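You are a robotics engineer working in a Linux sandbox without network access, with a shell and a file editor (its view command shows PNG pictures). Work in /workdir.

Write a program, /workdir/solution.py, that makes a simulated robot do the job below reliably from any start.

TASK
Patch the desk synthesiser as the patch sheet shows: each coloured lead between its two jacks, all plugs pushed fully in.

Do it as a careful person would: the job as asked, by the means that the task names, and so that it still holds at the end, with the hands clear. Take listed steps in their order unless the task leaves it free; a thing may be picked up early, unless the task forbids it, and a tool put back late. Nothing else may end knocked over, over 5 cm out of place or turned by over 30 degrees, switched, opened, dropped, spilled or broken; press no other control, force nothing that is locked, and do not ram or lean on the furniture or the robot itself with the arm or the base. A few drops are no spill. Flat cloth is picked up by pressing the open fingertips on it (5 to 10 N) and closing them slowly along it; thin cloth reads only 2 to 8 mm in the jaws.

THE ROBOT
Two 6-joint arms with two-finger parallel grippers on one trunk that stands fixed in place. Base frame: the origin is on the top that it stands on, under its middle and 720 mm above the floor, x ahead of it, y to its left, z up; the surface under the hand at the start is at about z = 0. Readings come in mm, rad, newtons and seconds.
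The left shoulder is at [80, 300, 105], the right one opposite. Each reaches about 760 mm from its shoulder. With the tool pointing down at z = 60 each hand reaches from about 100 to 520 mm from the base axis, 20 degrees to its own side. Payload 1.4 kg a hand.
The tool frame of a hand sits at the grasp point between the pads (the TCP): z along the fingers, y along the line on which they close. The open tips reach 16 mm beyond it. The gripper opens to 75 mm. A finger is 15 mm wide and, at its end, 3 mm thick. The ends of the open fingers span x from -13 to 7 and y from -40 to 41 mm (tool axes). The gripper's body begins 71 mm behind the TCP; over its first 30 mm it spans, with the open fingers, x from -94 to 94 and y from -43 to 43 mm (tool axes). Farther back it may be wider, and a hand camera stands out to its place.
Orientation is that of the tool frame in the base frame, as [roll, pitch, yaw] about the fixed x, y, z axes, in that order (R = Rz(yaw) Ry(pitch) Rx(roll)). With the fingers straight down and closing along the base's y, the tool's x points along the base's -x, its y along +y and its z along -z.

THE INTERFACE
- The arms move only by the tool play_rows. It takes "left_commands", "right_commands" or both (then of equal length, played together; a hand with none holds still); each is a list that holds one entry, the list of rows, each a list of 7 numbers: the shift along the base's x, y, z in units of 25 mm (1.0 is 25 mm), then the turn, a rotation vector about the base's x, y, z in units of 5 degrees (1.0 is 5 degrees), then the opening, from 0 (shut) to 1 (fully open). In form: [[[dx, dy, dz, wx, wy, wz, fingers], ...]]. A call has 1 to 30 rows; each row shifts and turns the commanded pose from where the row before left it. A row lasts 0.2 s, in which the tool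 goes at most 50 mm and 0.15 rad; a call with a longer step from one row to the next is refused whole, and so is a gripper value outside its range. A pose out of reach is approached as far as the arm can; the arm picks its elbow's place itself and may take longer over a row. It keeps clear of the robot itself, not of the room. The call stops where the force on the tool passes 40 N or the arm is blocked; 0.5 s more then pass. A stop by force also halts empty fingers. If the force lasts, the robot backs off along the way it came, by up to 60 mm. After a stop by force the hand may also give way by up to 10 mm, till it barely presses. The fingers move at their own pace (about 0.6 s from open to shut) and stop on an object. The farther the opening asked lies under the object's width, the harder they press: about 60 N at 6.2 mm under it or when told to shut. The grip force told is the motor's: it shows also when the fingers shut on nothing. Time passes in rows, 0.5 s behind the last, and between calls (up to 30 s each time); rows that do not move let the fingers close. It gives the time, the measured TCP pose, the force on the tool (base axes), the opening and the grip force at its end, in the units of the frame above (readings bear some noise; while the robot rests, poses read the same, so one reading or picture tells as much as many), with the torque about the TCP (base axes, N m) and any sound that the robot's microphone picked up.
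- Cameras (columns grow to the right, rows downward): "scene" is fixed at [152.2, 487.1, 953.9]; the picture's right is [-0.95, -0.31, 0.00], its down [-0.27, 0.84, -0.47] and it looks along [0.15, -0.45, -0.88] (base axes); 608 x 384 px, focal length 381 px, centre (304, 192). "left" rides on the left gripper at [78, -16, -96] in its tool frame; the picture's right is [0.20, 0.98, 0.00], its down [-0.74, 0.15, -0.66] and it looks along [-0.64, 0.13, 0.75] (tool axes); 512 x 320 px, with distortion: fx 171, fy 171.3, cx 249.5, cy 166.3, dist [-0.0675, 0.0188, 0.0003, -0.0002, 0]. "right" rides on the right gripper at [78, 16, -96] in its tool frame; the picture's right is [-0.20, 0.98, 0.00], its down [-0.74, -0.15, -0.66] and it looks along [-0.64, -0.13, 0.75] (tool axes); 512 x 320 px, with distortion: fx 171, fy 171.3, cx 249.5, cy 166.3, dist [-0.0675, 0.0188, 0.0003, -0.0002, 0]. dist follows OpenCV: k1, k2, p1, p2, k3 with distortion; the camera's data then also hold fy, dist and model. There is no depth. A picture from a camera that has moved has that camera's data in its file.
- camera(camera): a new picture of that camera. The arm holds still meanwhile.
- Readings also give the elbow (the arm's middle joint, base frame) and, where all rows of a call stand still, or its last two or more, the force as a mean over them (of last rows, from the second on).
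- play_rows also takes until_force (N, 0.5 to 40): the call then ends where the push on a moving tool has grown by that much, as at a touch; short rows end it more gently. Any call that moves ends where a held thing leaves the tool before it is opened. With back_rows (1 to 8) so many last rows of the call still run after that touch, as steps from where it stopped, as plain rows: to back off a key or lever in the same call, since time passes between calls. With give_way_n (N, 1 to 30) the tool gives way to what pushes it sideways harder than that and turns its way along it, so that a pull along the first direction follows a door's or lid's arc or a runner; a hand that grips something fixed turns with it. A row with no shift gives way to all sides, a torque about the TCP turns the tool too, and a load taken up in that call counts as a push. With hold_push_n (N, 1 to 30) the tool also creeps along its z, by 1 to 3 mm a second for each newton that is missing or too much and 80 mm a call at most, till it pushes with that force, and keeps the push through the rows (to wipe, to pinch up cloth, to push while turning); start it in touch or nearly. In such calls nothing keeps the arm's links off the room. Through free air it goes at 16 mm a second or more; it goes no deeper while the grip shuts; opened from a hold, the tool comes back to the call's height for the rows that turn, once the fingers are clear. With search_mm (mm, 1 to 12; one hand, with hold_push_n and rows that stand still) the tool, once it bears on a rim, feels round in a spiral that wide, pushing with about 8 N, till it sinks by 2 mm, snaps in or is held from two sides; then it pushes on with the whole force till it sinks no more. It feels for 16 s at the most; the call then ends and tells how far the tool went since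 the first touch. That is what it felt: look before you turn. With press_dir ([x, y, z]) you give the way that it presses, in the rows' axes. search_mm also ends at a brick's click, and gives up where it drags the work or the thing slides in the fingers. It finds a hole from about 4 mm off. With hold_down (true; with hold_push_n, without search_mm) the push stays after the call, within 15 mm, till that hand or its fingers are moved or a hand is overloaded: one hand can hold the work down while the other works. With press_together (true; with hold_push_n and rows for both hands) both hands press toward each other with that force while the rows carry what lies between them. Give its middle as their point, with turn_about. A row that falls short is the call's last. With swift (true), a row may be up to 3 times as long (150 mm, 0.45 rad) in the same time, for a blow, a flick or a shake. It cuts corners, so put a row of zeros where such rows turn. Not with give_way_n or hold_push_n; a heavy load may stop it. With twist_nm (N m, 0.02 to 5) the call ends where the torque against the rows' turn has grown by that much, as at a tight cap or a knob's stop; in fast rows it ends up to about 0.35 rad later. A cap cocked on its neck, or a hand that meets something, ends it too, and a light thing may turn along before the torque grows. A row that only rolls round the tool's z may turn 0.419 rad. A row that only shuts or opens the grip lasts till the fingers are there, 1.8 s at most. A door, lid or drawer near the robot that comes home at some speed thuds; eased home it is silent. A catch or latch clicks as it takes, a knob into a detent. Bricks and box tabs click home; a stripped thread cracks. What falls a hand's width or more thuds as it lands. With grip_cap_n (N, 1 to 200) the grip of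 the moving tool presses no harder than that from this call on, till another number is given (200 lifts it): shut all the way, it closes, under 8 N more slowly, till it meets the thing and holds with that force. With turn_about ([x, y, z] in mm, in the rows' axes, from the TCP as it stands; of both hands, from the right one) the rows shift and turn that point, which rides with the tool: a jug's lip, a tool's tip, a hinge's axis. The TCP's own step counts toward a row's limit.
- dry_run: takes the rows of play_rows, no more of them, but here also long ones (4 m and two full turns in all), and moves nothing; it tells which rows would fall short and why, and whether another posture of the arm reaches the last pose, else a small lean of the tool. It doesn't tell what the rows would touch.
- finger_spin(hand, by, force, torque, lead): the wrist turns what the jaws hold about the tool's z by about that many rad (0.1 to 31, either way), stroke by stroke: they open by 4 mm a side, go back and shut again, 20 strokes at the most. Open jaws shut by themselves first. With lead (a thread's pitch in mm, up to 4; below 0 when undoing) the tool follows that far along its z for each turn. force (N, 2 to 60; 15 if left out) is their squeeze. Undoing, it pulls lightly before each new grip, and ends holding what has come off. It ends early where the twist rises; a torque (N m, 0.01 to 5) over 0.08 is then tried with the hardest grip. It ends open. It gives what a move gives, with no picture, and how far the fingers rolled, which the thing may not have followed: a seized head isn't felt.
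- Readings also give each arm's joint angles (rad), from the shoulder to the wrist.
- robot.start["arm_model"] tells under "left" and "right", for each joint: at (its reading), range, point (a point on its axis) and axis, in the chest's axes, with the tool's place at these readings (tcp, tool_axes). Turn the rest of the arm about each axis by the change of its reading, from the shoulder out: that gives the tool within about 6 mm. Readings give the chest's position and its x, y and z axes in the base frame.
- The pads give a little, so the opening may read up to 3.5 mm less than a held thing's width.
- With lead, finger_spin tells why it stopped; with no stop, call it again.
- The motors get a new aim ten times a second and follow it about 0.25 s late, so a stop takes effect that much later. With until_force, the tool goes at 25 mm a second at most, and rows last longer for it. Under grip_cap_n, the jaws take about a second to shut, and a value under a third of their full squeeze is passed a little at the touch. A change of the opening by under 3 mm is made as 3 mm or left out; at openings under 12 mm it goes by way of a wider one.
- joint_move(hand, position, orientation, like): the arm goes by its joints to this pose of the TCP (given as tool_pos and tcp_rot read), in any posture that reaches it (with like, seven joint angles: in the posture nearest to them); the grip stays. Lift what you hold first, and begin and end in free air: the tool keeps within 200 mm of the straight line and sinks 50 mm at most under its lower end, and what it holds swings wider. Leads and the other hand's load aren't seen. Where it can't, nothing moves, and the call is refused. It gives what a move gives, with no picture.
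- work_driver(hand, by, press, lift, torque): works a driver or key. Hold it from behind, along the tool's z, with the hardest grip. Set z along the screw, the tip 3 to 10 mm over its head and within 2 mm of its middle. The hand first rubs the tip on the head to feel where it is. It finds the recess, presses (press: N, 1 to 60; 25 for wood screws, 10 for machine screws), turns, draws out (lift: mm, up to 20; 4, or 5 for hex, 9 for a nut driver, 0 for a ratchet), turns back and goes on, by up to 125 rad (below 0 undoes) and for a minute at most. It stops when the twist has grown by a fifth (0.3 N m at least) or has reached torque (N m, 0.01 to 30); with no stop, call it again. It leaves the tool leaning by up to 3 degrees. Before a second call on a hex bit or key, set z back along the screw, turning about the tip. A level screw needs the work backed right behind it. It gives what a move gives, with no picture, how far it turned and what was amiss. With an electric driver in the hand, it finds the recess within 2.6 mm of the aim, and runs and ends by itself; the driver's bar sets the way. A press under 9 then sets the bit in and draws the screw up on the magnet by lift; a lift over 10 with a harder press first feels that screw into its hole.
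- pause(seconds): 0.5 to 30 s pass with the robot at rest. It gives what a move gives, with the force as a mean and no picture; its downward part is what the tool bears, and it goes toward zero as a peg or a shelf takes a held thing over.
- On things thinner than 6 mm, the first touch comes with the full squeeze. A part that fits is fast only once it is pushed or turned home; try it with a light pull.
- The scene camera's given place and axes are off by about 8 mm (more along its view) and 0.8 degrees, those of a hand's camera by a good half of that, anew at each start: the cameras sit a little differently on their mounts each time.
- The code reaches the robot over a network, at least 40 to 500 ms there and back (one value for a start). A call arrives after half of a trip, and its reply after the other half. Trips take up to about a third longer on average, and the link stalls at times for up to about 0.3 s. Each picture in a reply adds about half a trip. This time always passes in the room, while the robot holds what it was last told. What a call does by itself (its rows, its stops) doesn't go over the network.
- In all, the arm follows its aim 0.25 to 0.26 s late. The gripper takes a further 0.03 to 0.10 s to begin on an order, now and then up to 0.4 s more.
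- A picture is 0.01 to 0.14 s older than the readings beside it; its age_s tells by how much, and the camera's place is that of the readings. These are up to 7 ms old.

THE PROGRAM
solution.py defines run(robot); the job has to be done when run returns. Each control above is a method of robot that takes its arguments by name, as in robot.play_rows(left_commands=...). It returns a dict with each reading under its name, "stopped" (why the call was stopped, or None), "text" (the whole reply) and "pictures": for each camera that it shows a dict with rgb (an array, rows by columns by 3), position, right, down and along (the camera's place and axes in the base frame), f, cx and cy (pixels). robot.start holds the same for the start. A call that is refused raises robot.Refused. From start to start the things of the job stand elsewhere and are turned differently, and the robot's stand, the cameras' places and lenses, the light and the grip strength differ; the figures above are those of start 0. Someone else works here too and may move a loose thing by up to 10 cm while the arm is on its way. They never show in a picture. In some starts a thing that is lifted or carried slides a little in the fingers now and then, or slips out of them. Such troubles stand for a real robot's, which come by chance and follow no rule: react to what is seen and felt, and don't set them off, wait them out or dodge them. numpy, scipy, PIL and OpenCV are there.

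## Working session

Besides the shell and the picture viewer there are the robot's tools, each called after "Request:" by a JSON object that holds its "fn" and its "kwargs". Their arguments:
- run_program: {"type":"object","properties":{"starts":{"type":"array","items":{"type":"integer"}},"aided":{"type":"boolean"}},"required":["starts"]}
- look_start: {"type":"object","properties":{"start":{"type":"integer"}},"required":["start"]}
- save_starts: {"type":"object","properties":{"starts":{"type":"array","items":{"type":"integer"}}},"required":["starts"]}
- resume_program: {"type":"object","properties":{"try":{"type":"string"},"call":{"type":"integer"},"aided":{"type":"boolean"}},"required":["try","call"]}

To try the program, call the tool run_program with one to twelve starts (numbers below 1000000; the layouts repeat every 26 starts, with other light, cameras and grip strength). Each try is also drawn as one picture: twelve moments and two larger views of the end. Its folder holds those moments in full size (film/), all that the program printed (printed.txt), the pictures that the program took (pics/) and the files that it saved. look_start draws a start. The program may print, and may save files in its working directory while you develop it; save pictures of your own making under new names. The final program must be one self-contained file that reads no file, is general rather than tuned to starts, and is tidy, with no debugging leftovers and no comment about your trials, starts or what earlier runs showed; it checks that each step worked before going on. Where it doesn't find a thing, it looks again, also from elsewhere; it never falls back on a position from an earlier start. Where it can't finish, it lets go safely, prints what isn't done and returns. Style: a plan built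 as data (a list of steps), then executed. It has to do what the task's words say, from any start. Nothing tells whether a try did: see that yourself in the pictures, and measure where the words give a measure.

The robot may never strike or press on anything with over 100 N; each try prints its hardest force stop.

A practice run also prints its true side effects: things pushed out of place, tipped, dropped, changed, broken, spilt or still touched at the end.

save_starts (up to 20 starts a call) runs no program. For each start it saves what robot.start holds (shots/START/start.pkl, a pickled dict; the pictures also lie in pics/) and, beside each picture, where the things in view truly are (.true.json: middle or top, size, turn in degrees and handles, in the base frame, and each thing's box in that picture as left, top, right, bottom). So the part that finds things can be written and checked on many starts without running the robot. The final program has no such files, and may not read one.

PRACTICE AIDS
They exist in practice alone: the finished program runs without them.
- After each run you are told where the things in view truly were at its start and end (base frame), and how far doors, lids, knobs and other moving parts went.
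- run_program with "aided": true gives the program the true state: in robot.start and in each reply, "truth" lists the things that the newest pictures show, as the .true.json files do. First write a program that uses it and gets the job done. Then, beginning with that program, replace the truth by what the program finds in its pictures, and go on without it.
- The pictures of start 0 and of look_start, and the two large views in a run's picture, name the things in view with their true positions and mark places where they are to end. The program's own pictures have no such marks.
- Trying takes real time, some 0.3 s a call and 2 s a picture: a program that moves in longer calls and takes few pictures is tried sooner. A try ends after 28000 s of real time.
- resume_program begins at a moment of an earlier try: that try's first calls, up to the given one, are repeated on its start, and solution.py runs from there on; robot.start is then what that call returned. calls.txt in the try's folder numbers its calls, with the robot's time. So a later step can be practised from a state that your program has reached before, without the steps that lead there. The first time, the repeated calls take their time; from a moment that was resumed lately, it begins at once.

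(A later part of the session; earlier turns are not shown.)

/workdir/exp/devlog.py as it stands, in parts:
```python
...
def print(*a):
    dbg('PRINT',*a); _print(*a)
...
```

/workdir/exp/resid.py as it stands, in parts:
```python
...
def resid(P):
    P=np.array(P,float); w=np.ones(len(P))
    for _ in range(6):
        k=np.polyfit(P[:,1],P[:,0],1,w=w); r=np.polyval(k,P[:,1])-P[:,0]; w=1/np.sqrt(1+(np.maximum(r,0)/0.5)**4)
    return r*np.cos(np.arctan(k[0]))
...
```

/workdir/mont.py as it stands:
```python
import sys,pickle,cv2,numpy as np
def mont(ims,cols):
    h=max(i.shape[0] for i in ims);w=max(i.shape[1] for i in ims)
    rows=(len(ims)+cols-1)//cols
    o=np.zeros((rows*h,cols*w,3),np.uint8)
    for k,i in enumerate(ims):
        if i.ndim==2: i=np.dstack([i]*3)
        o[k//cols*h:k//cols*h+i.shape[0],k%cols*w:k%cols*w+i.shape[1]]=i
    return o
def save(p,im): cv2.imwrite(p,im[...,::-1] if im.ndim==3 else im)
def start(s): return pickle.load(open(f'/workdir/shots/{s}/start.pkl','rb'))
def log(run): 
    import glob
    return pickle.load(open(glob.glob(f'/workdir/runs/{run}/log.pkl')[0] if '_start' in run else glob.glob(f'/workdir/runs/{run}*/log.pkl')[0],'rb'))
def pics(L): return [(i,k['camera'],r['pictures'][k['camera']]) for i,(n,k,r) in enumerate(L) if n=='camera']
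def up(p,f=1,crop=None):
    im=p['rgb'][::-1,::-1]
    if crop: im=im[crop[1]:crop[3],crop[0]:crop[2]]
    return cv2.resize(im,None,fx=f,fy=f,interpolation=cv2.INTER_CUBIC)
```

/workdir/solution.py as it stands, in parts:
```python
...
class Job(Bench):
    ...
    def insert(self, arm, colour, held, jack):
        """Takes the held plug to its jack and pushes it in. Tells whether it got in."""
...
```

View /workdir/tmp/m.png

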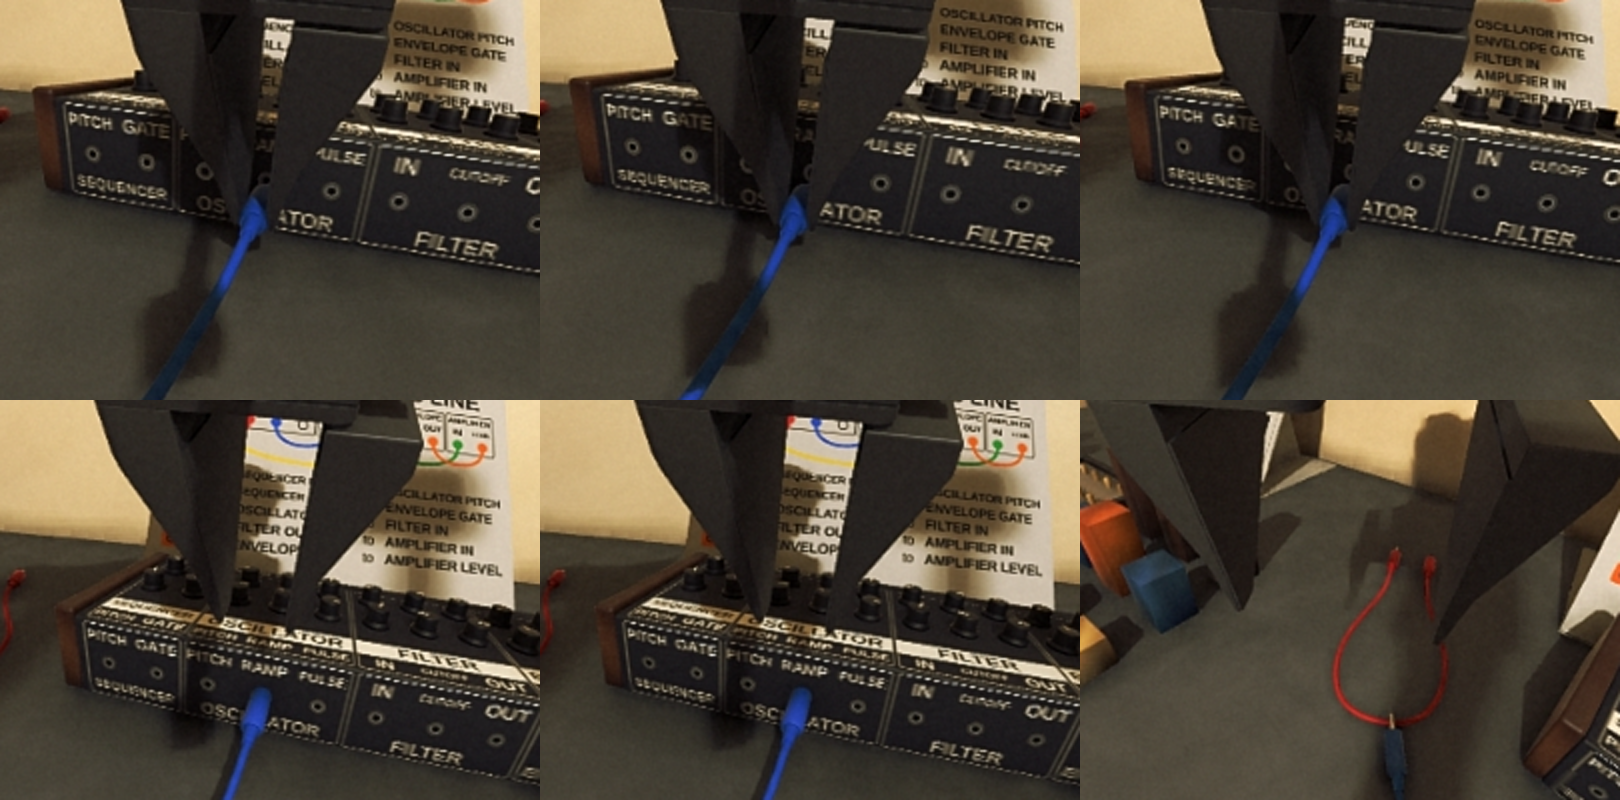

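Request:
{"fn": "run_program", "kwargs": {"starts": [248,249,250,251,252,253,254,255,256,257,258,259], "aided": false}}

```text
start 248: the program ran to its end; ended at 624 s after 318 calls; force stops 0; side effects: none; picture: runs/034_start248/film.png
truly, at the start (base frame, mm): red patch lead middle [226.0, 364.0, 3.0]; red plug middle [337.0, 420.0, 6.0], turned -73.0 degrees; red plug middle [349.0, 382.0, 6.0], turned -73.0 degrees; yellow patch lead middle [324.0, -273.0, 3.0]; yellow plug middle [445.0, -247.0, 6.0], turned -87.0 degrees; yellow plug middle [447.0, -287.0, 6.0], turned -90.0 degrees; blue patch lead middle [239.0, 228.0, 3.0]; blue plug middle [340.0, 300.0, 6.0], turned -64.0 degrees; blue plug middle [358.0, 264.0, 6.0], turned -64.0 degrees; green patch lead middle [360.0, -309.0, 4.0]; green plug middle [476.0, -355.0, 6.0], turned -118.0 degrees; green plug middle [455.0, -389.0, 6.0], turned -124.0 degrees; orange patch lead middle [287.0, -514.0, 3.0]; orange plug middle [400.0, -464.0, 6.0], turned -75.0 degrees; orange plug middle [410.0, -503.0, 6.0], turned -75.0 degrees; diffuser block middle [350.0, 523.0, 53.0], turned -90.0 degrees
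truly, at the end (base frame, mm): red patch lead middle [197.0, 168.0, 15.0]; red plug middle [311.0, 123.0, 30.0], turned -94.0 degrees; red plug middle [315.0, 186.0, 30.0], turned -93.0 degrees; yellow patch lead middle [253.0, 12.0, 25.0]; yellow plug middle [299.0, -69.0, 30.0], turned -94.0 degrees; yellow plug middle [313.0, 154.0, 30.0], turned -93.0 degrees; blue patch lead middle [192.0, 66.0, 15.0]; blue plug middle [309.0, 90.0, 30.0], turned -93.0 degrees; blue plug middle [306.0, 27.0, 30.0], turned -94.0 degrees; green patch lead middle [210.0, -74.0, 13.0]; green plug middle [296.0, -133.0, 30.0], turned -94.0 degrees; green plug middle [302.0, -37.0, 30.0], turned -93.0 degrees; orange patch lead middle [180.0, -132.0, 14.0]; orange plug middle [294.0, -165.0, 30.0], turned -93.0 degrees; orange plug middle [298.0, -101.0, 30.0], turned -94.0 degrees; diffuser block middle [274.0, 599.0, 40.0], turned -87.0 degrees
The synthesiser is patched.

start 249: the program ran to its end; ended at 663 s after 302 calls; force stops 0; side effects: none; picture: runs/034_start249/film.png
truly, at the start (base frame, mm): red patch lead middle [342.0, 446.0, 3.0]; red plug middle [460.0, 406.0, 6.0], turned -119.0 degrees; red plug middle [440.0, 371.0, 6.0], turned -119.0 degrees; yellow patch lead middle [200.0, -278.0, 3.0]; yellow plug middle [321.0, -252.0, 6.0], turned -87.0 degrees; yellow plug middle [323.0, -292.0, 6.0], turned -87.0 degrees; blue patch lead middle [315.0, 253.0, 3.0]; blue plug middle [426.0, 308.0, 6.0], turned -73.0 degrees; blue plug middle [438.0, 270.0, 6.0], turned -73.0 degrees; green patch lead middle [329.0, -387.0, 3.0]; green plug middle [446.0, -345.0, 6.0], turned -80.0 degrees; green plug middle [453.0, -385.0, 6.0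], turned -80.0 degrees; orange patch lead middle [366.0, -500.0, 3.0]; orange plug middle [476.0, -441.0, 6.0], turned -71.0 degrees; orange plug middle [489.0, -479.0, 6.0], turned -71.0 degrees; diffuser block middle [350.0, 523.0, 53.0], turned -90.0 degrees
truly, at the end (base frame, mm): red patch lead middle [150.0, 111.0, 15.0]; red plug middle [271.0, 91.0, 30.0], turned -82.0 degrees; red plug middle [261.0, 154.0, 30.0], turned -81.0 degrees; yellow patch lead middle [193.0, -3.0, 15.0]; yellow plug middle [299.0, -99.0, 30.0], turned -82.0 degrees; yellow plug middle [266.0, 122.0, 30.0], turned -81.0 degrees; blue patch lead middle [164.0, 16.0, 15.0]; blue plug middle [285.0, -4.0, 30.0], turned -82.0 degrees; blue plug middle [275.0, 59.0, 30.0], turned -81.0 degrees; green patch lead middle [190.0, -135.0, 14.0]; green plug middle [308.0, -163.0, 30.0], turned -82.0 degrees; green plug middle [294.0, -68.0, 30.0], turned -81.0 degrees; orange patch lead middle [194.0, -184.0, 14.0]; orange plug middle [313.0, -194.0, 30.0], turned -82.0 degrees; orange plug middle [303.0, -131.0, 30.0], turned -82.0 degrees; diffuser block middle [274.0, 599.0, 40.0], turned -87.0 degrees
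The synthesiser is patched.

start 250: the program ran to its end; ended at 611 s after 321 calls; force stops 0; side effects: none; picture: runs/034_start250/film.png
truly, at the start (base frame, mm): red patch lead middle [207.0, 321.0, 3.0]; red plug middle [320.0, 372.0, 6.0], turned -75.0 degrees; red plug middle [330.0, 334.0, 6.0], turned -75.0 degrees; yellow patch lead middle [208.0, -265.0, 3.0]; yellow plug middle [332.0, -273.0, 6.0], turned -102.0 degrees; yellow plug middle [322.0, -312.0, 6.0], turned -103.0 degrees; blue patch lead middle [299.0, 263.0, 3.0]; blue plug middle [421.0, 287.0, 6.0], turned -88.0 degrees; blue plug middle [422.0, 247.0, 6.0], turned -88.0 degrees; green patch lead middle [344.0, -285.0, 3.0]; green plug middle [462.0, -324.0, 6.0], turned -117.0 degrees; green plug middle [444.0, -359.0, 6.0], turned -117.0 degrees; orange patch lead middle [300.0, -410.0, 3.0]; orange plug middle [419.0, -446.0, 6.0], turned -116.0 degrees; orange plug middle [401.0, -482.0, 6.0], turned -116.0 degrees; diffuser block middle [400.0, 523.0, 53.0], turned -90.0 degrees
truly, at the end (base frame, mm): red patch lead middle [203.0, 135.0, 14.0]; red plug middle [320.0, 99.0, 30.0], turned -90.0 degrees; red plug middle [319.0, 162.0, 30.0], turned -89.0 degrees; yellow patch lead middle [229.0, 17.0, 17.0]; yellow plug middle [321.0, -93.0, 30.0], turned -90.0 degrees; yellow plug middle [319.0, 130.0, 30.0], turned -89.0 degrees; blue patch lead middle [204.0, 34.0, 15.0]; blue plug middle [320.0, 66.0, 30.0], turned -89.0 degrees; blue plug middle [320.0, 3.0, 30.0], turned -90.0 degrees; green patch lead middle [234.0, -148.0, 20.0]; green plug middle [322.0, -157.0, 30.0], turned -90.0 degrees; green plug middle [321.0, -62.0, 30.0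], turned -89.0 degrees; orange patch lead middle [204.0, -172.0, 26.0]; orange plug middle [322.0, -189.0, 30.0], turned -90.0 degrees; orange plug middle [321.0, -126.0, 30.0], turned -89.0 degrees; diffuser block middle [248.0, 523.0, 15.0], turned -89.0 degrees
The synthesiser is patched.

start 251: the program ran to its end; ended at 750 s after 343 calls; force stops 0; side effects: none; picture: runs/034_start251/film.png
truly, at the start (base frame, mm): red patch lead middle [413.0, 390.0, 3.0]; red plug middle [537.0, 397.0, 6.0], turned -96.0 degrees; red plug middle [533.0, 357.0, 6.0], turned -96.0 degrees; yellow patch lead middle [376.0, -317.0, 3.0]; yellow plug middle [489.0, -292.0, 6.0], turned -72.0 degrees; yellow plug middle [502.0, -330.0, 6.0], turned -72.0 degrees; blue patch lead middle [260.0, 340.0, 3.0]; blue plug middle [370.0, 284.0, 6.0], turned -126.0 degrees; blue plug middle [347.0, 252.0, 6.0], turned -126.0 degrees; green patch lead middle [212.0, -331.0, 3.0]; green plug middle [335.0, -342.0, 6.0], turned -104.0 degrees; green plug middle [326.0, -381.0, 6.0], turned -104.0 degrees; orange patch lead middle [374.0, -477.0, 3.0]; orange plug middle [468.0, -396.0, 6.0], turned -59.0 degrees; orange plug middle [489.0, -430.0, 6.0], turned -59.0 degrees; diffuser block middle [400.0, 523.0, 53.0], turned -90.0 degrees
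truly, at the end (base frame, mm): red patch lead middle [214.0, 121.0, 14.0]; red plug middle [334.0, 95.0, 30.0], turned -84.0 degrees; red plug middle [327.0, 159.0, 30.0], turned -84.0 degrees; yellow patch lead middle [252.0, 3.0, 19.0]; yellow plug middle [352.0, -96.0, 30.0], turned -85.0 degrees; yellow plug middle [330.0, 127.0, 30.0], turned -84.0 degrees; blue patch lead middle [223.0, 22.0, 14.0]; blue plug middle [343.0, 0.0, 30.0], turned -85.0 degrees; blue plug middle [337.0, 63.0, 30.0], turned -84.0 degrees; green patch lead middle [244.0, -111.0, 15.0]; green plug middle [349.0, -64.0, 30.0], turned -84.0 degrees; green plug middle [359.0, -159.0, 30.0], turned -85.0 degrees; orange patch lead middle [244.0, -178.0, 15.0]; orange plug middle [362.0, -191.0, 30.0], turned -85.0 degrees; orange plug middle [355.0, -128.0, 30.0], turned -84.0 degrees; diffuser block middle [248.0, 523.0, 15.0], turned -89.0 degrees
The synthesiser is patched.

start 252: the program ran to its end; ended at 610 s after 327 calls; force stops 0; side effects: none; picture: runs/034_start252/film.png
truly, at the start (base frame, mm): red patch lead middle [237.0, 341.0, 3.0]; red plug middle [355.0, 303.0, 6.0], turned -117.0 degrees; red plug middle [337.0, 267.0, 6.0], turned -117.0 degrees; yellow patch lead middle [307.0, -356.0, 3.0]; blue patch lead middle [352.0, 254.0, 3.0]; blue plug middle [470.0, 287.0, 6.0], turned -117.0 degrees; blue plug middle [453.0, 251.0, 6.0], turned -117.0 degrees; green patch lead middle [397.0, -444.0, 3.0]; green plug middle [501.0, -377.0, 6.0], turned -66.0 degrees; green plug middle [517.0, -414.0, 6.0], turned -66.0 degrees; orange patch lead middle [220.0, -479.0, 3.0]; orange plug middle [341.0, -504.0, 6.0], turned -111.0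 degrees; orange plug middle [327.0, -541.0, 6.0], turned -111.0 degrees; diffuser block middle [400.0, 473.0, 53.0], turned -90.0 degrees; diffuser block middle [324.0, 473.0, 28.0], turned -94.0 degrees; diffuser block middle [248.0, 473.0, 15.0], turned -89.0 degrees
truly, at the end (base frame, mm): red patch lead middle [223.0, 103.0, 15.0]; red plug middle [335.0, 56.0, 30.0], turned -96.0 degrees; red plug middle [341.0, 120.0, 30.0], turned -95.0 degrees; yellow patch lead middle [238.0, -15.0, 14.0]; yellow plug middle [317.0, -135.0, 30.0], turned -96.0 degrees; yellow plug middle [338.0, 88.0, 30.0], turned -95.0 degrees; blue patch lead middle [218.0, 9.0, 14.0]; blue plug middle [326.0, -39.0, 30.0], turned -96.0 degrees; blue plug middle [332.0, 24.0, 30.0], turned -95.0 degrees; green patch lead middle [202.0, -144.0, 14.0]; green plug middle [311.0, -198.0, 30.0], turned -96.0 degrees; green plug middle [320.0, -103.0, 30.0], turned -95.0 degrees; orange patch lead middle [195.0, -193.0, 15.0]; orange plug middle [308.0, -230.0, 30.0], turned -96.0 degrees; orange plug middle [314.0, -167.0, 30.0], turned -96.0 degrees; diffuser block middle [248.0, 625.0, 28.0], turned -85.0 degrees
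The synthesiser is patched.

start 253: the program ran to its end; ended at 644 s after 321 calls; force stops 0; side effects: none; picture: runs/034_start253/film.png
truly, at the start (base frame, mm): red patch lead middle [207.0, 344.0, 3.0]; red plug middle [323.0, 389.0, 6.0], turned -78.0 degrees; red plug middle [331.0, 349.0, 6.0], turned -78.0 degrees; yellow patch lead middle [353.0, -310.0, 3.0]; yellow plug middle [455.0, -240.0, 6.0], turned -65.0 degrees; yellow plug middle [472.0, -276.0, 6.0], turned -65.0 degrees; blue patch lead middle [285.0, 302.0, 3.0]; blue plug middle [411.0, 312.0, 6.0], turned -109.0 degrees; blue plug middle [398.0, 274.0, 6.0], turned -109.0 degrees; green patch lead middle [392.0, -408.0, 3.0]; green plug middle [504.0, -354.0, 6.0], turned -73.0 degrees; green plug middle [515.0, -392.0, 6.0], turned -73.0 degrees; orange patch lead middle [318.0, -446.0, 4.0]; orange plug middle [433.0, -402.0, 6.0], turned -79.0 degrees; orange plug middle [442.0, -441.0, 6.0], turned -78.0 degrees; diffuser block middle [400.0, 523.0, 53.0], turned -90.0 degrees
truly, at the end (base frame, mm): red patch lead middle [248.0, 170.0, 15.0]; red plug middle [362.0, 128.0, 30.0], turned -93.0 degrees; red plug middle [365.0, 192.0, 30.0], turned -93.0 degrees; yellow patch lead middle [268.0, 53.0, 16.0]; yellow plug middle [352.0, -64.0, 30.0], turned -94.0 degrees; yellow plug middle [364.0, 160.0, 30.0], turned -93.0 degrees; blue patch lead middle [243.0, 74.0, 13.0]; blue plug middle [357.0, 32.0, 30.0], turned -93.0 degrees; blue plug middle [360.0, 96.0, 30.0], turned -93.0 degrees; green patch lead middle [240.0, -88.0, 16.0]; green plug middle [349.0, -128.0, 30.0], turned -93.0 degrees; green plug middle [354.0, -32.0, 30.0],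 turned -93.0 degrees; orange patch lead middle [229.0, -124.0, 13.0]; orange plug middle [351.0, -96.0, 30.0], turned -93.0 degrees; orange plug middle [347.0, -160.0, 30.0], turned -93.0 degrees; diffuser block middle [248.0, 523.0, 15.0], turned -89.0 degrees
The synthesiser is patched.

start 254: the program ran to its end; ended at 744 s after 342 calls; force stops 0; side effects: none; picture: runs/034_start254/film.png
truly, at the start (base frame, mm): red patch lead middle [364.0, 282.0, 3.0]; red plug middle [486.0, 301.0, 6.0], turned -90.0 degrees; red plug middle [486.0, 261.0, 6.0], turned -90.0 degrees; yellow patch lead middle [391.0, -285.0, 3.0]; yellow plug middle [510.0, -265.0, 6.0], turned -84.0 degrees; yellow plug middle [515.0, -304.0, 6.0], turned -84.0 degrees; blue patch lead middle [159.0, 196.0, 3.0]; blue plug middle [244.0, 287.0, 6.0], turned -52.0 degrees; blue plug middle [268.0, 255.0, 6.0], turned -52.0 degrees; green patch lead middle [276.0, -324.0, 3.0]; green plug middle [389.0, -274.0, 6.0], turned -75.0 degrees; green plug middle [399.0, -312.0, 6.0], turned -75.0 degrees; orange patch lead middle [188.0, -464.0, 3.0]; orange plug middle [302.0, -417.0, 6.0], turned -77.0 degrees; orange plug middle [311.0, -456.0, 6.0], turned -77.0 degrees; new capsule middle [283.0, -715.0, 27.0], turned -90.0 degrees
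truly, at the end (base frame, mm): red patch lead middle [191.0, 141.0, 13.0]; red plug middle [305.0, 100.0, 30.0], turned -94.0 degrees; red plug middle [308.0, 163.0, 30.0], turned -93.0 degrees; yellow patch lead middle [209.0, 25.0, 17.0]; yellow plug middle [293.0, -92.0, 30.0], turned -94.0 degrees; yellow plug middle [307.0, 131.0, 30.0], turned -93.0 degrees; blue patch lead middle [184.0, 44.0, 13.0]; blue plug middle [299.0, 4.0, 30.0], turned -94.0 degrees; blue plug middle [302.0, 67.0, 30.0], turned -93.0 degrees; green patch lead middle [179.0, -104.0, 17.0]; green plug middle [290.0, -156.0, 30.0], turned -93.0 degrees; green plug middle [295.0, -60.0, 30.0], turned -93.0 degrees; orange patch lead middle [174.0, -153.0, 14.0]; orange plug middle [288.0, -188.0, 30.0], turned -93.0 degrees; orange plug middle [292.0, -124.0, 30.0], turned -93.0 degrees; diffuser block middle [274.0, 599.0, 40.0], turned -87.0 degrees
The synthesiser is patched.

start 255: the program ran to its end; ended at 973 s after 483 calls; force stops 0; side effects: none; picture: runs/034_start255/film.png
truly, at the start (base frame, mm): red patch lead middle [327.0, 270.0, 3.0]; red plug middle [416.0, 356.0, 6.0], turned -56.0 degrees; red plug middle [440.0, 323.0, 6.0], turned -56.0 degrees; yellow patch lead middle [256.0, -312.0, 3.0]; yellow plug middle [379.0, -306.0, 6.0], turned -97.0 degrees; yellow plug middle [375.0, -346.0, 6.0], turned -97.0 degrees; blue patch lead middle [291.0, 228.0, 3.0]; blue plug middle [409.0, 265.0, 6.0], turned -77.0 degrees; blue plug middle [416.0, 224.0, 6.0], turned -83.0 degrees; green patch lead middle [266.0, -411.0, 3.0]; green plug middle [388.0, -386.0, 6.0], turned -88.0 degrees; green plug middle [390.0, -426.0, 6.0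], turned -88.0 degrees; orange patch lead middle [174.0, -528.0, 3.0]; orange plug middle [287.0, -476.0, 6.0], turned -74.0 degrees; orange plug middle [297.0, -514.0, 6.0], turned -74.0 degrees; diffuser block middle [350.0, 473.0, 53.0], turned -90.0 degrees
truly, at the end (base frame, mm): red patch lead middle [200.0, 44.0, 17.0]; red plug middle [304.0, 115.0, 30.0], turned -88.0 degrees; red plug middle [307.0, 51.0, 30.0], turned -88.0 degrees; yellow patch lead middle [219.0, -31.0, 15.0]; yellow plug middle [305.0, 83.0, 30.0], turned 93.0 degrees; yellow plug middle [315.0, -141.0, 30.0], turned -88.0 degrees; blue patch lead middle [197.0, -12.0, 16.0]; blue plug middle [311.0, -45.0, 30.0], turned -88.0 degrees; blue plug middle [308.0, 19.0, 30.0], turned -87.0 degrees; green patch lead middle [202.0, -164.0, 15.0]; green plug middle [318.0, -205.0, 30.0], turned -88.0 degrees; green plug middle [314.0, -109.0, 30.0], turned -87.0 degrees; orange patch lead middle [202.0, -216.0, 15.0]; orange plug middle [319.0, -237.0, 30.0], turned -88.0 degrees; orange plug middle [316.0, -173.0, 30.0], turned -87.0 degrees; diffuser block middle [274.0, 549.0, 40.0], turned -87.0 degrees
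red lead into OSCILLATOR PITCH: the fingers closed to 4.5 mm, not on the red plug
The synthesiser is patched.

start 256: the program ran to its end; ended at 753 s after 322 calls; force stops 0; side effects: none; picture: runs/034_start256/film.png
truly, at the start (base frame, mm): red patch lead middle [253.0, 369.0, 4.0]; red plug middle [376.0, 388.0, 6.0], turned -88.0 degrees; red plug middle [374.0, 351.0, 6.0], turned -100.0 degrees; yellow patch lead middle [320.0, -283.0, 3.0]; yellow plug middle [443.0, -268.0, 6.0], turned -92.0 degrees; yellow plug middle [442.0, -308.0, 6.0], turned -92.0 degrees; blue patch lead middle [295.0, 351.0, 4.0]; blue plug middle [407.0, 292.0, 6.0], turned -126.0 degrees; blue plug middle [380.0, 264.0, 6.0], turned -128.0 degrees; green patch lead middle [196.0, -380.0, 3.0]; green plug middle [315.0, -345.0, 6.0], turned -83.0 degrees; green plug middle [320.0, -385.0, 6.0], turned -83.0 degrees; orange patch lead middle [167.0, -451.0, 3.0]; orange plug middle [289.0, -430.0, 6.0], turned -90.0 degrees; orange plug middle [290.0, -470.0, 6.0], turned -90.0 degrees; diffuser block middle [350.0, 523.0, 53.0], turned -90.0 degrees
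truly, at the end (base frame, mm): red patch lead middle [198.0, 134.0, 15.0]; red plug middle [311.0, 178.0, 30.0], turned -88.0 degrees; red plug middle [313.0, 114.0, 30.0], turned -89.0 degrees; yellow patch lead middle [225.0, 31.0, 16.0]; yellow plug middle [318.0, -78.0, 30.0], turned -89.0 degrees; yellow plug middle [312.0, 146.0, 30.0], turned -88.0 degrees; blue patch lead middle [200.0, 54.0, 11.0]; blue plug middle [316.0, 18.0, 30.0], turned -89.0 degrees; blue plug middle [314.0, 82.0, 30.0], turned -88.0 degrees; green patch lead middle [206.0, -100.0, 15.0]; green plug middle [320.0, -142.0, 30.0], turned -89.0 degrees; green plug middle [317.0, -46.0, 30.0], turned -88.0 degrees; orange patch lead middle [204.0, -150.0, 15.0]; orange plug middle [321.0, -174.0, 30.0], turned -88.0 degrees; orange plug middle [319.0, -110.0, 30.0], turned -89.0 degrees; diffuser block middle [198.0, 523.0, 15.0], turned -89.0 degrees
The synthesiser is patched.

start 257: the program ran to its end; ended at 762 s after 383 calls; force stops 0; side effects: none; picture: runs/034_start257/film.png
truly, at the start (base frame, mm): red patch lead middle [423.0, 227.0, 3.0]; red plug middle [545.0, 234.0, 6.0], turned -94.0 degrees; red plug middle [542.0, 194.0, 6.0], turned -94.0 degrees; yellow patch lead middle [216.0, -351.0, 3.0]; yellow plug middle [340.0, -357.0, 6.0], turned -102.0 degrees; yellow plug middle [331.0, -396.0, 6.0], turned -102.0 degrees; blue patch lead middle [309.0, 252.0, 3.0]; blue plug middle [425.0, 208.0, 6.0], turned -120.0 degrees; blue plug middle [405.0, 174.0, 6.0], turned -120.0 degrees; green patch lead middle [364.0, -394.0, 3.0]; green plug middle [487.0, -377.0, 6.0], turned -91.0 degrees; orange patch lead middle [387.0,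 -537.0, 3.0]; orange plug middle [510.0, -551.0, 6.0], turned -88.0 degrees; diffuser block middle [400.0, 423.0, 53.0], turned -90.0 degrees; diffuser block middle [324.0, 423.0, 28.0], turned -94.0 degrees; diffuser block middle [400.0, 499.0, 53.0], turned -91.0 degrees
truly, at the end (base frame, mm): red patch lead middle [239.0, 28.0, 19.0]; red plug middle [354.0, 80.0, 30.0], turned -97.0 degrees; red plug middle [346.0, 16.0, 30.0], turned -97.0 degrees; yellow patch lead middle [252.0, -52.0, 18.0]; yellow plug middle [350.0, 48.0, 30.0], turned -99.0 degrees; yellow plug middle [322.0, -174.0, 30.0], turned -98.0 degrees; blue patch lead middle [225.0, -22.0, 13.0]; blue plug middle [334.0, -79.0, 30.0], turned -98.0 degrees; blue plug middle [342.0, -15.0, 30.0], turned -97.0 degrees; green patch lead middle [207.0, -178.0, 15.0]; green plug middle [326.0, -142.0, 30.0], turned -97.0 degrees; orange patch lead middle [198.0, -228.0, 15.0]; orange plug middle [318.0, -206.0, 30.0], turned -97.0 degrees; diffuser block middle [248.0, 575.0, 28.0], turned -85.0 degrees; diffuser block middle [248.0, 499.0, 15.0], turned -96.0 degrees; diffuser block middle [324.0, 499.0, 40.0], turned -87.0 degrees
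The synthesiser is patched.

start 258: the program ran to its end; ended at 963 s after 460 calls; force stops 0; side effects: none; picture: runs/034_start258/film.png
truly, at the start (base frame, mm): red patch lead middle [457.0, 283.0, 38.0]; red plug middle [539.0, 359.0, 6.0], turned -59.0 degrees; red plug middle [561.0, 324.0, 6.0], turned -59.0 degrees; yellow patch lead middle [216.0, -291.0, 3.0]; yellow plug middle [315.0, -217.0, 6.0], turned -62.0 degrees; yellow plug middle [334.0, -252.0, 6.0], turned -62.0 degrees; blue patch lead middle [337.0, 367.0, 3.0]; blue plug middle [460.0, 380.0, 6.0], turned -93.0 degrees; blue plug middle [458.0, 340.0, 6.0], turned -93.0 degrees; green patch lead middle [328.0, -284.0, 6.0]; green plug middle [451.0, -285.0, 6.0], turned -101.0 degrees; green plug middle [443.0, -324.0, 6.0], turned -101.0 degrees; orange patch lead middle [380.0, -447.0, 3.0]; orange plug middle [484.0, -379.0, 6.0], turned -66.0 degrees; orange plug middle [500.0, -416.0, 6.0], turned -66.0 degrees; desk synthesiser middle [419.0, 57.0, 36.0], turned -87.0 degrees
truly, at the end (base frame, mm): red patch lead middle [230.0, 157.0, 22.0]; red plug middle [331.0, 226.0, 30.0], turned -85.0 degrees; red plug middle [336.0, 163.0, 30.0], turned 95.0 degrees; yellow patch lead middle [249.0, 76.0, 14.0]; yellow plug middle [351.0, -29.0, 30.0], turned -86.0 degrees; yellow plug middle [333.0, 194.0, 30.0], turned -85.0 degrees; blue patch lead middle [224.0, 87.0, 15.0]; blue plug middle [343.0, 67.0, 30.0], turned -86.0 degrees; blue plug middle [338.0, 131.0, 30.0], turned -85.0 degrees; green patch lead middle [237.0, -45.0, 16.0]; green plug middle [348.0, 3.0, 30.0], turned -86.0 degrees; green plug middle [356.0, -93.0, 30.0],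 turned -85.0 degrees; orange patch lead middle [241.0, -106.0, 15.0]; orange plug middle [359.0, -124.0, 30.0], turned -86.0 degrees; orange plug middle [354.0, -61.0, 30.0], turned -86.0 degrees; diffuser block middle [324.0, 573.0, 28.0], turned -94.0 degrees
The synthesiser is patched.

start 259: the program ran to its end; ended at 628 s after 325 calls; force stops 0; side effects: none; picture: runs/034_start259/film.png
truly, at the start (base frame, mm): red patch lead middle [413.0, 368.0, 3.0]; red plug middle [535.0, 350.0, 6.0], turned -108.0 degrees; red plug middle [523.0, 311.0, 6.0], turned -108.0 degrees; yellow patch lead middle [274.0, -323.0, 3.0]; yellow plug middle [396.0, -301.0, 6.0], turned -89.0 degrees; yellow plug middle [397.0, -341.0, 6.0], turned -89.0 degrees; blue patch lead middle [333.0, 225.0, 3.0]; blue plug middle [443.0, 281.0, 6.0], turned -72.0 degrees; blue plug middle [455.0, 243.0, 6.0], turned -72.0 degrees; green patch lead middle [401.0, -479.0, 3.0]; green plug middle [507.0, -414.0, 6.0], turned -68.0 degrees; green plug middle [522.0, -452.0, 6.0], turned -68.0 degrees; orange patch lead middle [242.0, -538.0, 3.0]; orange plug middle [345.0, -469.0, 6.0], turned -65.0 degrees; orange plug middle [362.0, -505.0, 6.0], turned -65.0 degrees; diffuser block middle [400.0, 473.0, 53.0], turned -90.0 degrees
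truly, at the end (base frame, mm): red patch lead middle [243.0, 131.0, 15.0]; red plug middle [351.0, 73.0, 30.0], turned -101.0 degrees; red plug middle [363.0, 136.0, 30.0], turned -100.0 degrees; yellow patch lead middle [248.0, 10.0, 15.0]; yellow plug middle [316.0, -116.0, 30.0], turned -101.0 degrees; yellow plug middle [357.0, 104.0, 30.0], turned -100.0 degrees; blue patch lead middle [225.0, 35.0, 16.0]; blue plug middle [334.0, -22.0, 30.0], turned -101.0 degrees; blue plug middle [345.0, 41.0, 30.0], turned -100.0 degrees; green patch lead middle [201.0, -122.0, 17.0]; green plug middle [305.0, -179.0, 30.0], turned -101.0 degrees; green plug middle [322.0, -85.0, 30.0], turned -100.0 degrees; orange patch lead middle [191.0, -156.0, 15.0]; orange plug middle [299.0, -210.0, 30.0], turned -101.0 degrees; orange plug middle [311.0, -148.0, 30.0], turned -100.0 degrees; diffuser block middle [324.0, 473.0, 28.0], turned -94.0 degrees
The synthesiser is patched.
```

```bash
cd /workdir; md5sum solution.py tmp/final_033.py runs/034_start259/solution.py; cat > exp/r34.py <<'E'
import sys; sys.path.insert(0,'exp')
from resid import *
D={248:"311,123 315,186 299,-69 313,154 309,90 306,27 296,-133 302,-37 294,-165 298,-101",
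249:"271,91 261,154 299,-99 266,122 285,-4 275,59 308,-163 294,-68 313,-194 303,-131",
250:"320,99 319,162 321,-93 319,130 320,66 320,3 322,-157 321,-62 322,-189 321,-126",
251:"334,95 327,159 352,-96 330,127 343,0 337,63 349,-64 359,-159 362,-191 355,-128",
252:"335,56 341,120 317,-135 338,88 326,-39 332,24 311,-198 320,-103 308,-230 314,-167",
253:"362,128 365,192 352,-64 364,160 357,32 360,96 349,-128 354,-32 351,-96 347,-160",
254:"305,100 308,163 293,-92 307,131 299,4 302,67 290,-156 295,-60 288,-188 292,-124",
255:"304,115 307,51 305,83 315,-141 311,-45 308,19 318,-205 314,-109 319,-237 316,-173",
256:"311,178 313,114 318,-78 312,146 316,18 314,82 320,-142 317,-46 321,-174 319,-110",
257:"354,80 346,16 350,48 322,-174 334,-79 342,-15 326,-142 318,-206",
258:"331,226 336,163 351,-29 333,194 343,67 338,131 348,3 356,-93 359,-124 354,-61",
259:"351,73 363,136 316,-116 357,104 334,-22 345,41 305,-179 322,-85 299,-210 311,-148"}
for s,t in D.items():
    P=[tuple(map(float,p.split(','))) for p in t.split()]; C='rryybbggoo' if len(P)==10 else 'rryybbgo'
    o=np.argsort([-p[1] for p in P]); P=np.array(P)[o]
    print(s,''.join(C[i] for i in o),np.round(np.linalg.norm(P-P[0],axis=1)/32).astype(int),resid(P))
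E
python3 exp/r34.py; python3 - <<'E'
import cv2,numpy as np,glob
from mont import *
fs=sorted(glob.glob('runs/034_start257/pics/*t.png'))[-4:]
print(fs)
ims=[cv2.imread(f)[::-1,::-1,::-1] for f in fs]
ims=[cv2.resize(i[110:290,110:420],None,fx=2.5,fy=2.5,interpolation=cv2.INTER_CUBIC) for i in ims]
save('tmp/m.png',mont(ims,2))
E
```

```text
0686752bb12bd2084a06903e0e3e88cc  solution.py
0686752bb12bd2084a06903e0e3e88cc  tmp/final_033.py
0686752bb12bd2084a06903e0e3e88cc  runs/034_start259/solution.py
248 ryrbbgyogo [ 0  1  2  3  5  7  8  9 10 11] [-0.1  0.   0.2  0.3 -0.5 -0.3  0.9 -0.   0.1  0.2]
249 ryrbbgyogo [ 0  1  2  3  5  7  8  9 10 11] [ 0.3  0.  -0.4  0.3 -0.3  0.2 -0.3  0.5  0.2 -0.2]
250 ryrbbgyogo [ 0  1  2  3  5  7  8  9 10 11] [ 0.   0.3 -0.4 -0.2  0.4 -0.1  0.2  0.4 -0.3 -0. ]
251 ryrbbgyogo [ 0  1  2  3  5  7  8  9 10 11] [ 0.2  0.4 -0.5 -0.3 -0.   0.3  0.5  0.7 -0.3 -0.1]
252 ryrbbgyogo [ 0  1  2  3  5  7  8  9 10 11] [ 0.  0. -0. -0.  0. -0. -0. -0.  0.  0.]
253 ryrbbgyogo [ 0  1  2  3  5  7  8  9 10 11] [ 0.2 -0.4 -0.   0.3  0.1 -0.2  0.2 -0.4 -0.   0.3]
254 ryrbbgyogo [ 0  1  2  3  5  7  8  9 10 11] [ 0.5 -0.4 -0.2  0.9  0.2  0.5  0.6 -0.3 -0.1 -0. ]
255 ryrbbgyogo [ 0  1  2  3  5  7  8  9 10 11] [-0.   0.4 -0.2  0.1 -0.1 -0.3  0.   0.4 -0.2  0.2]
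256 ryrbbgyogo [ 0  1  2  3  5  7  8  9 10 11] [ 0.2  0.1 -0.1 -0.2 -0.4  0.3  0.2  0.1 -0.  -0.1]
257 ryrbbgyo [0 1 2 3 5 7 8 9] [ 0. -0. -0.  0. -0.  0.  0. -0.]
258 ryrbbgyogo [ 0  1  2  3  5  7  8  9 10 11] [-0.3  0.2 -0.3  0.3  0.4  0.5  0.1 -0.3  0.2 -0.3]
259 ryrbbgyogo [ 0  1  2  3  5  7  8  9 10 11] [-0.2 -0.1  0.2  0.3 -0.2  0.2  0.5 -0.4 -0.1  0.2]
['runs/034_start257/pics/422_right.png', 'runs/034_start257/pics/424_right.png', 'runs/034_start257/pics/426_right.png', 'runs/034_start257/pics/428_right.png']
```

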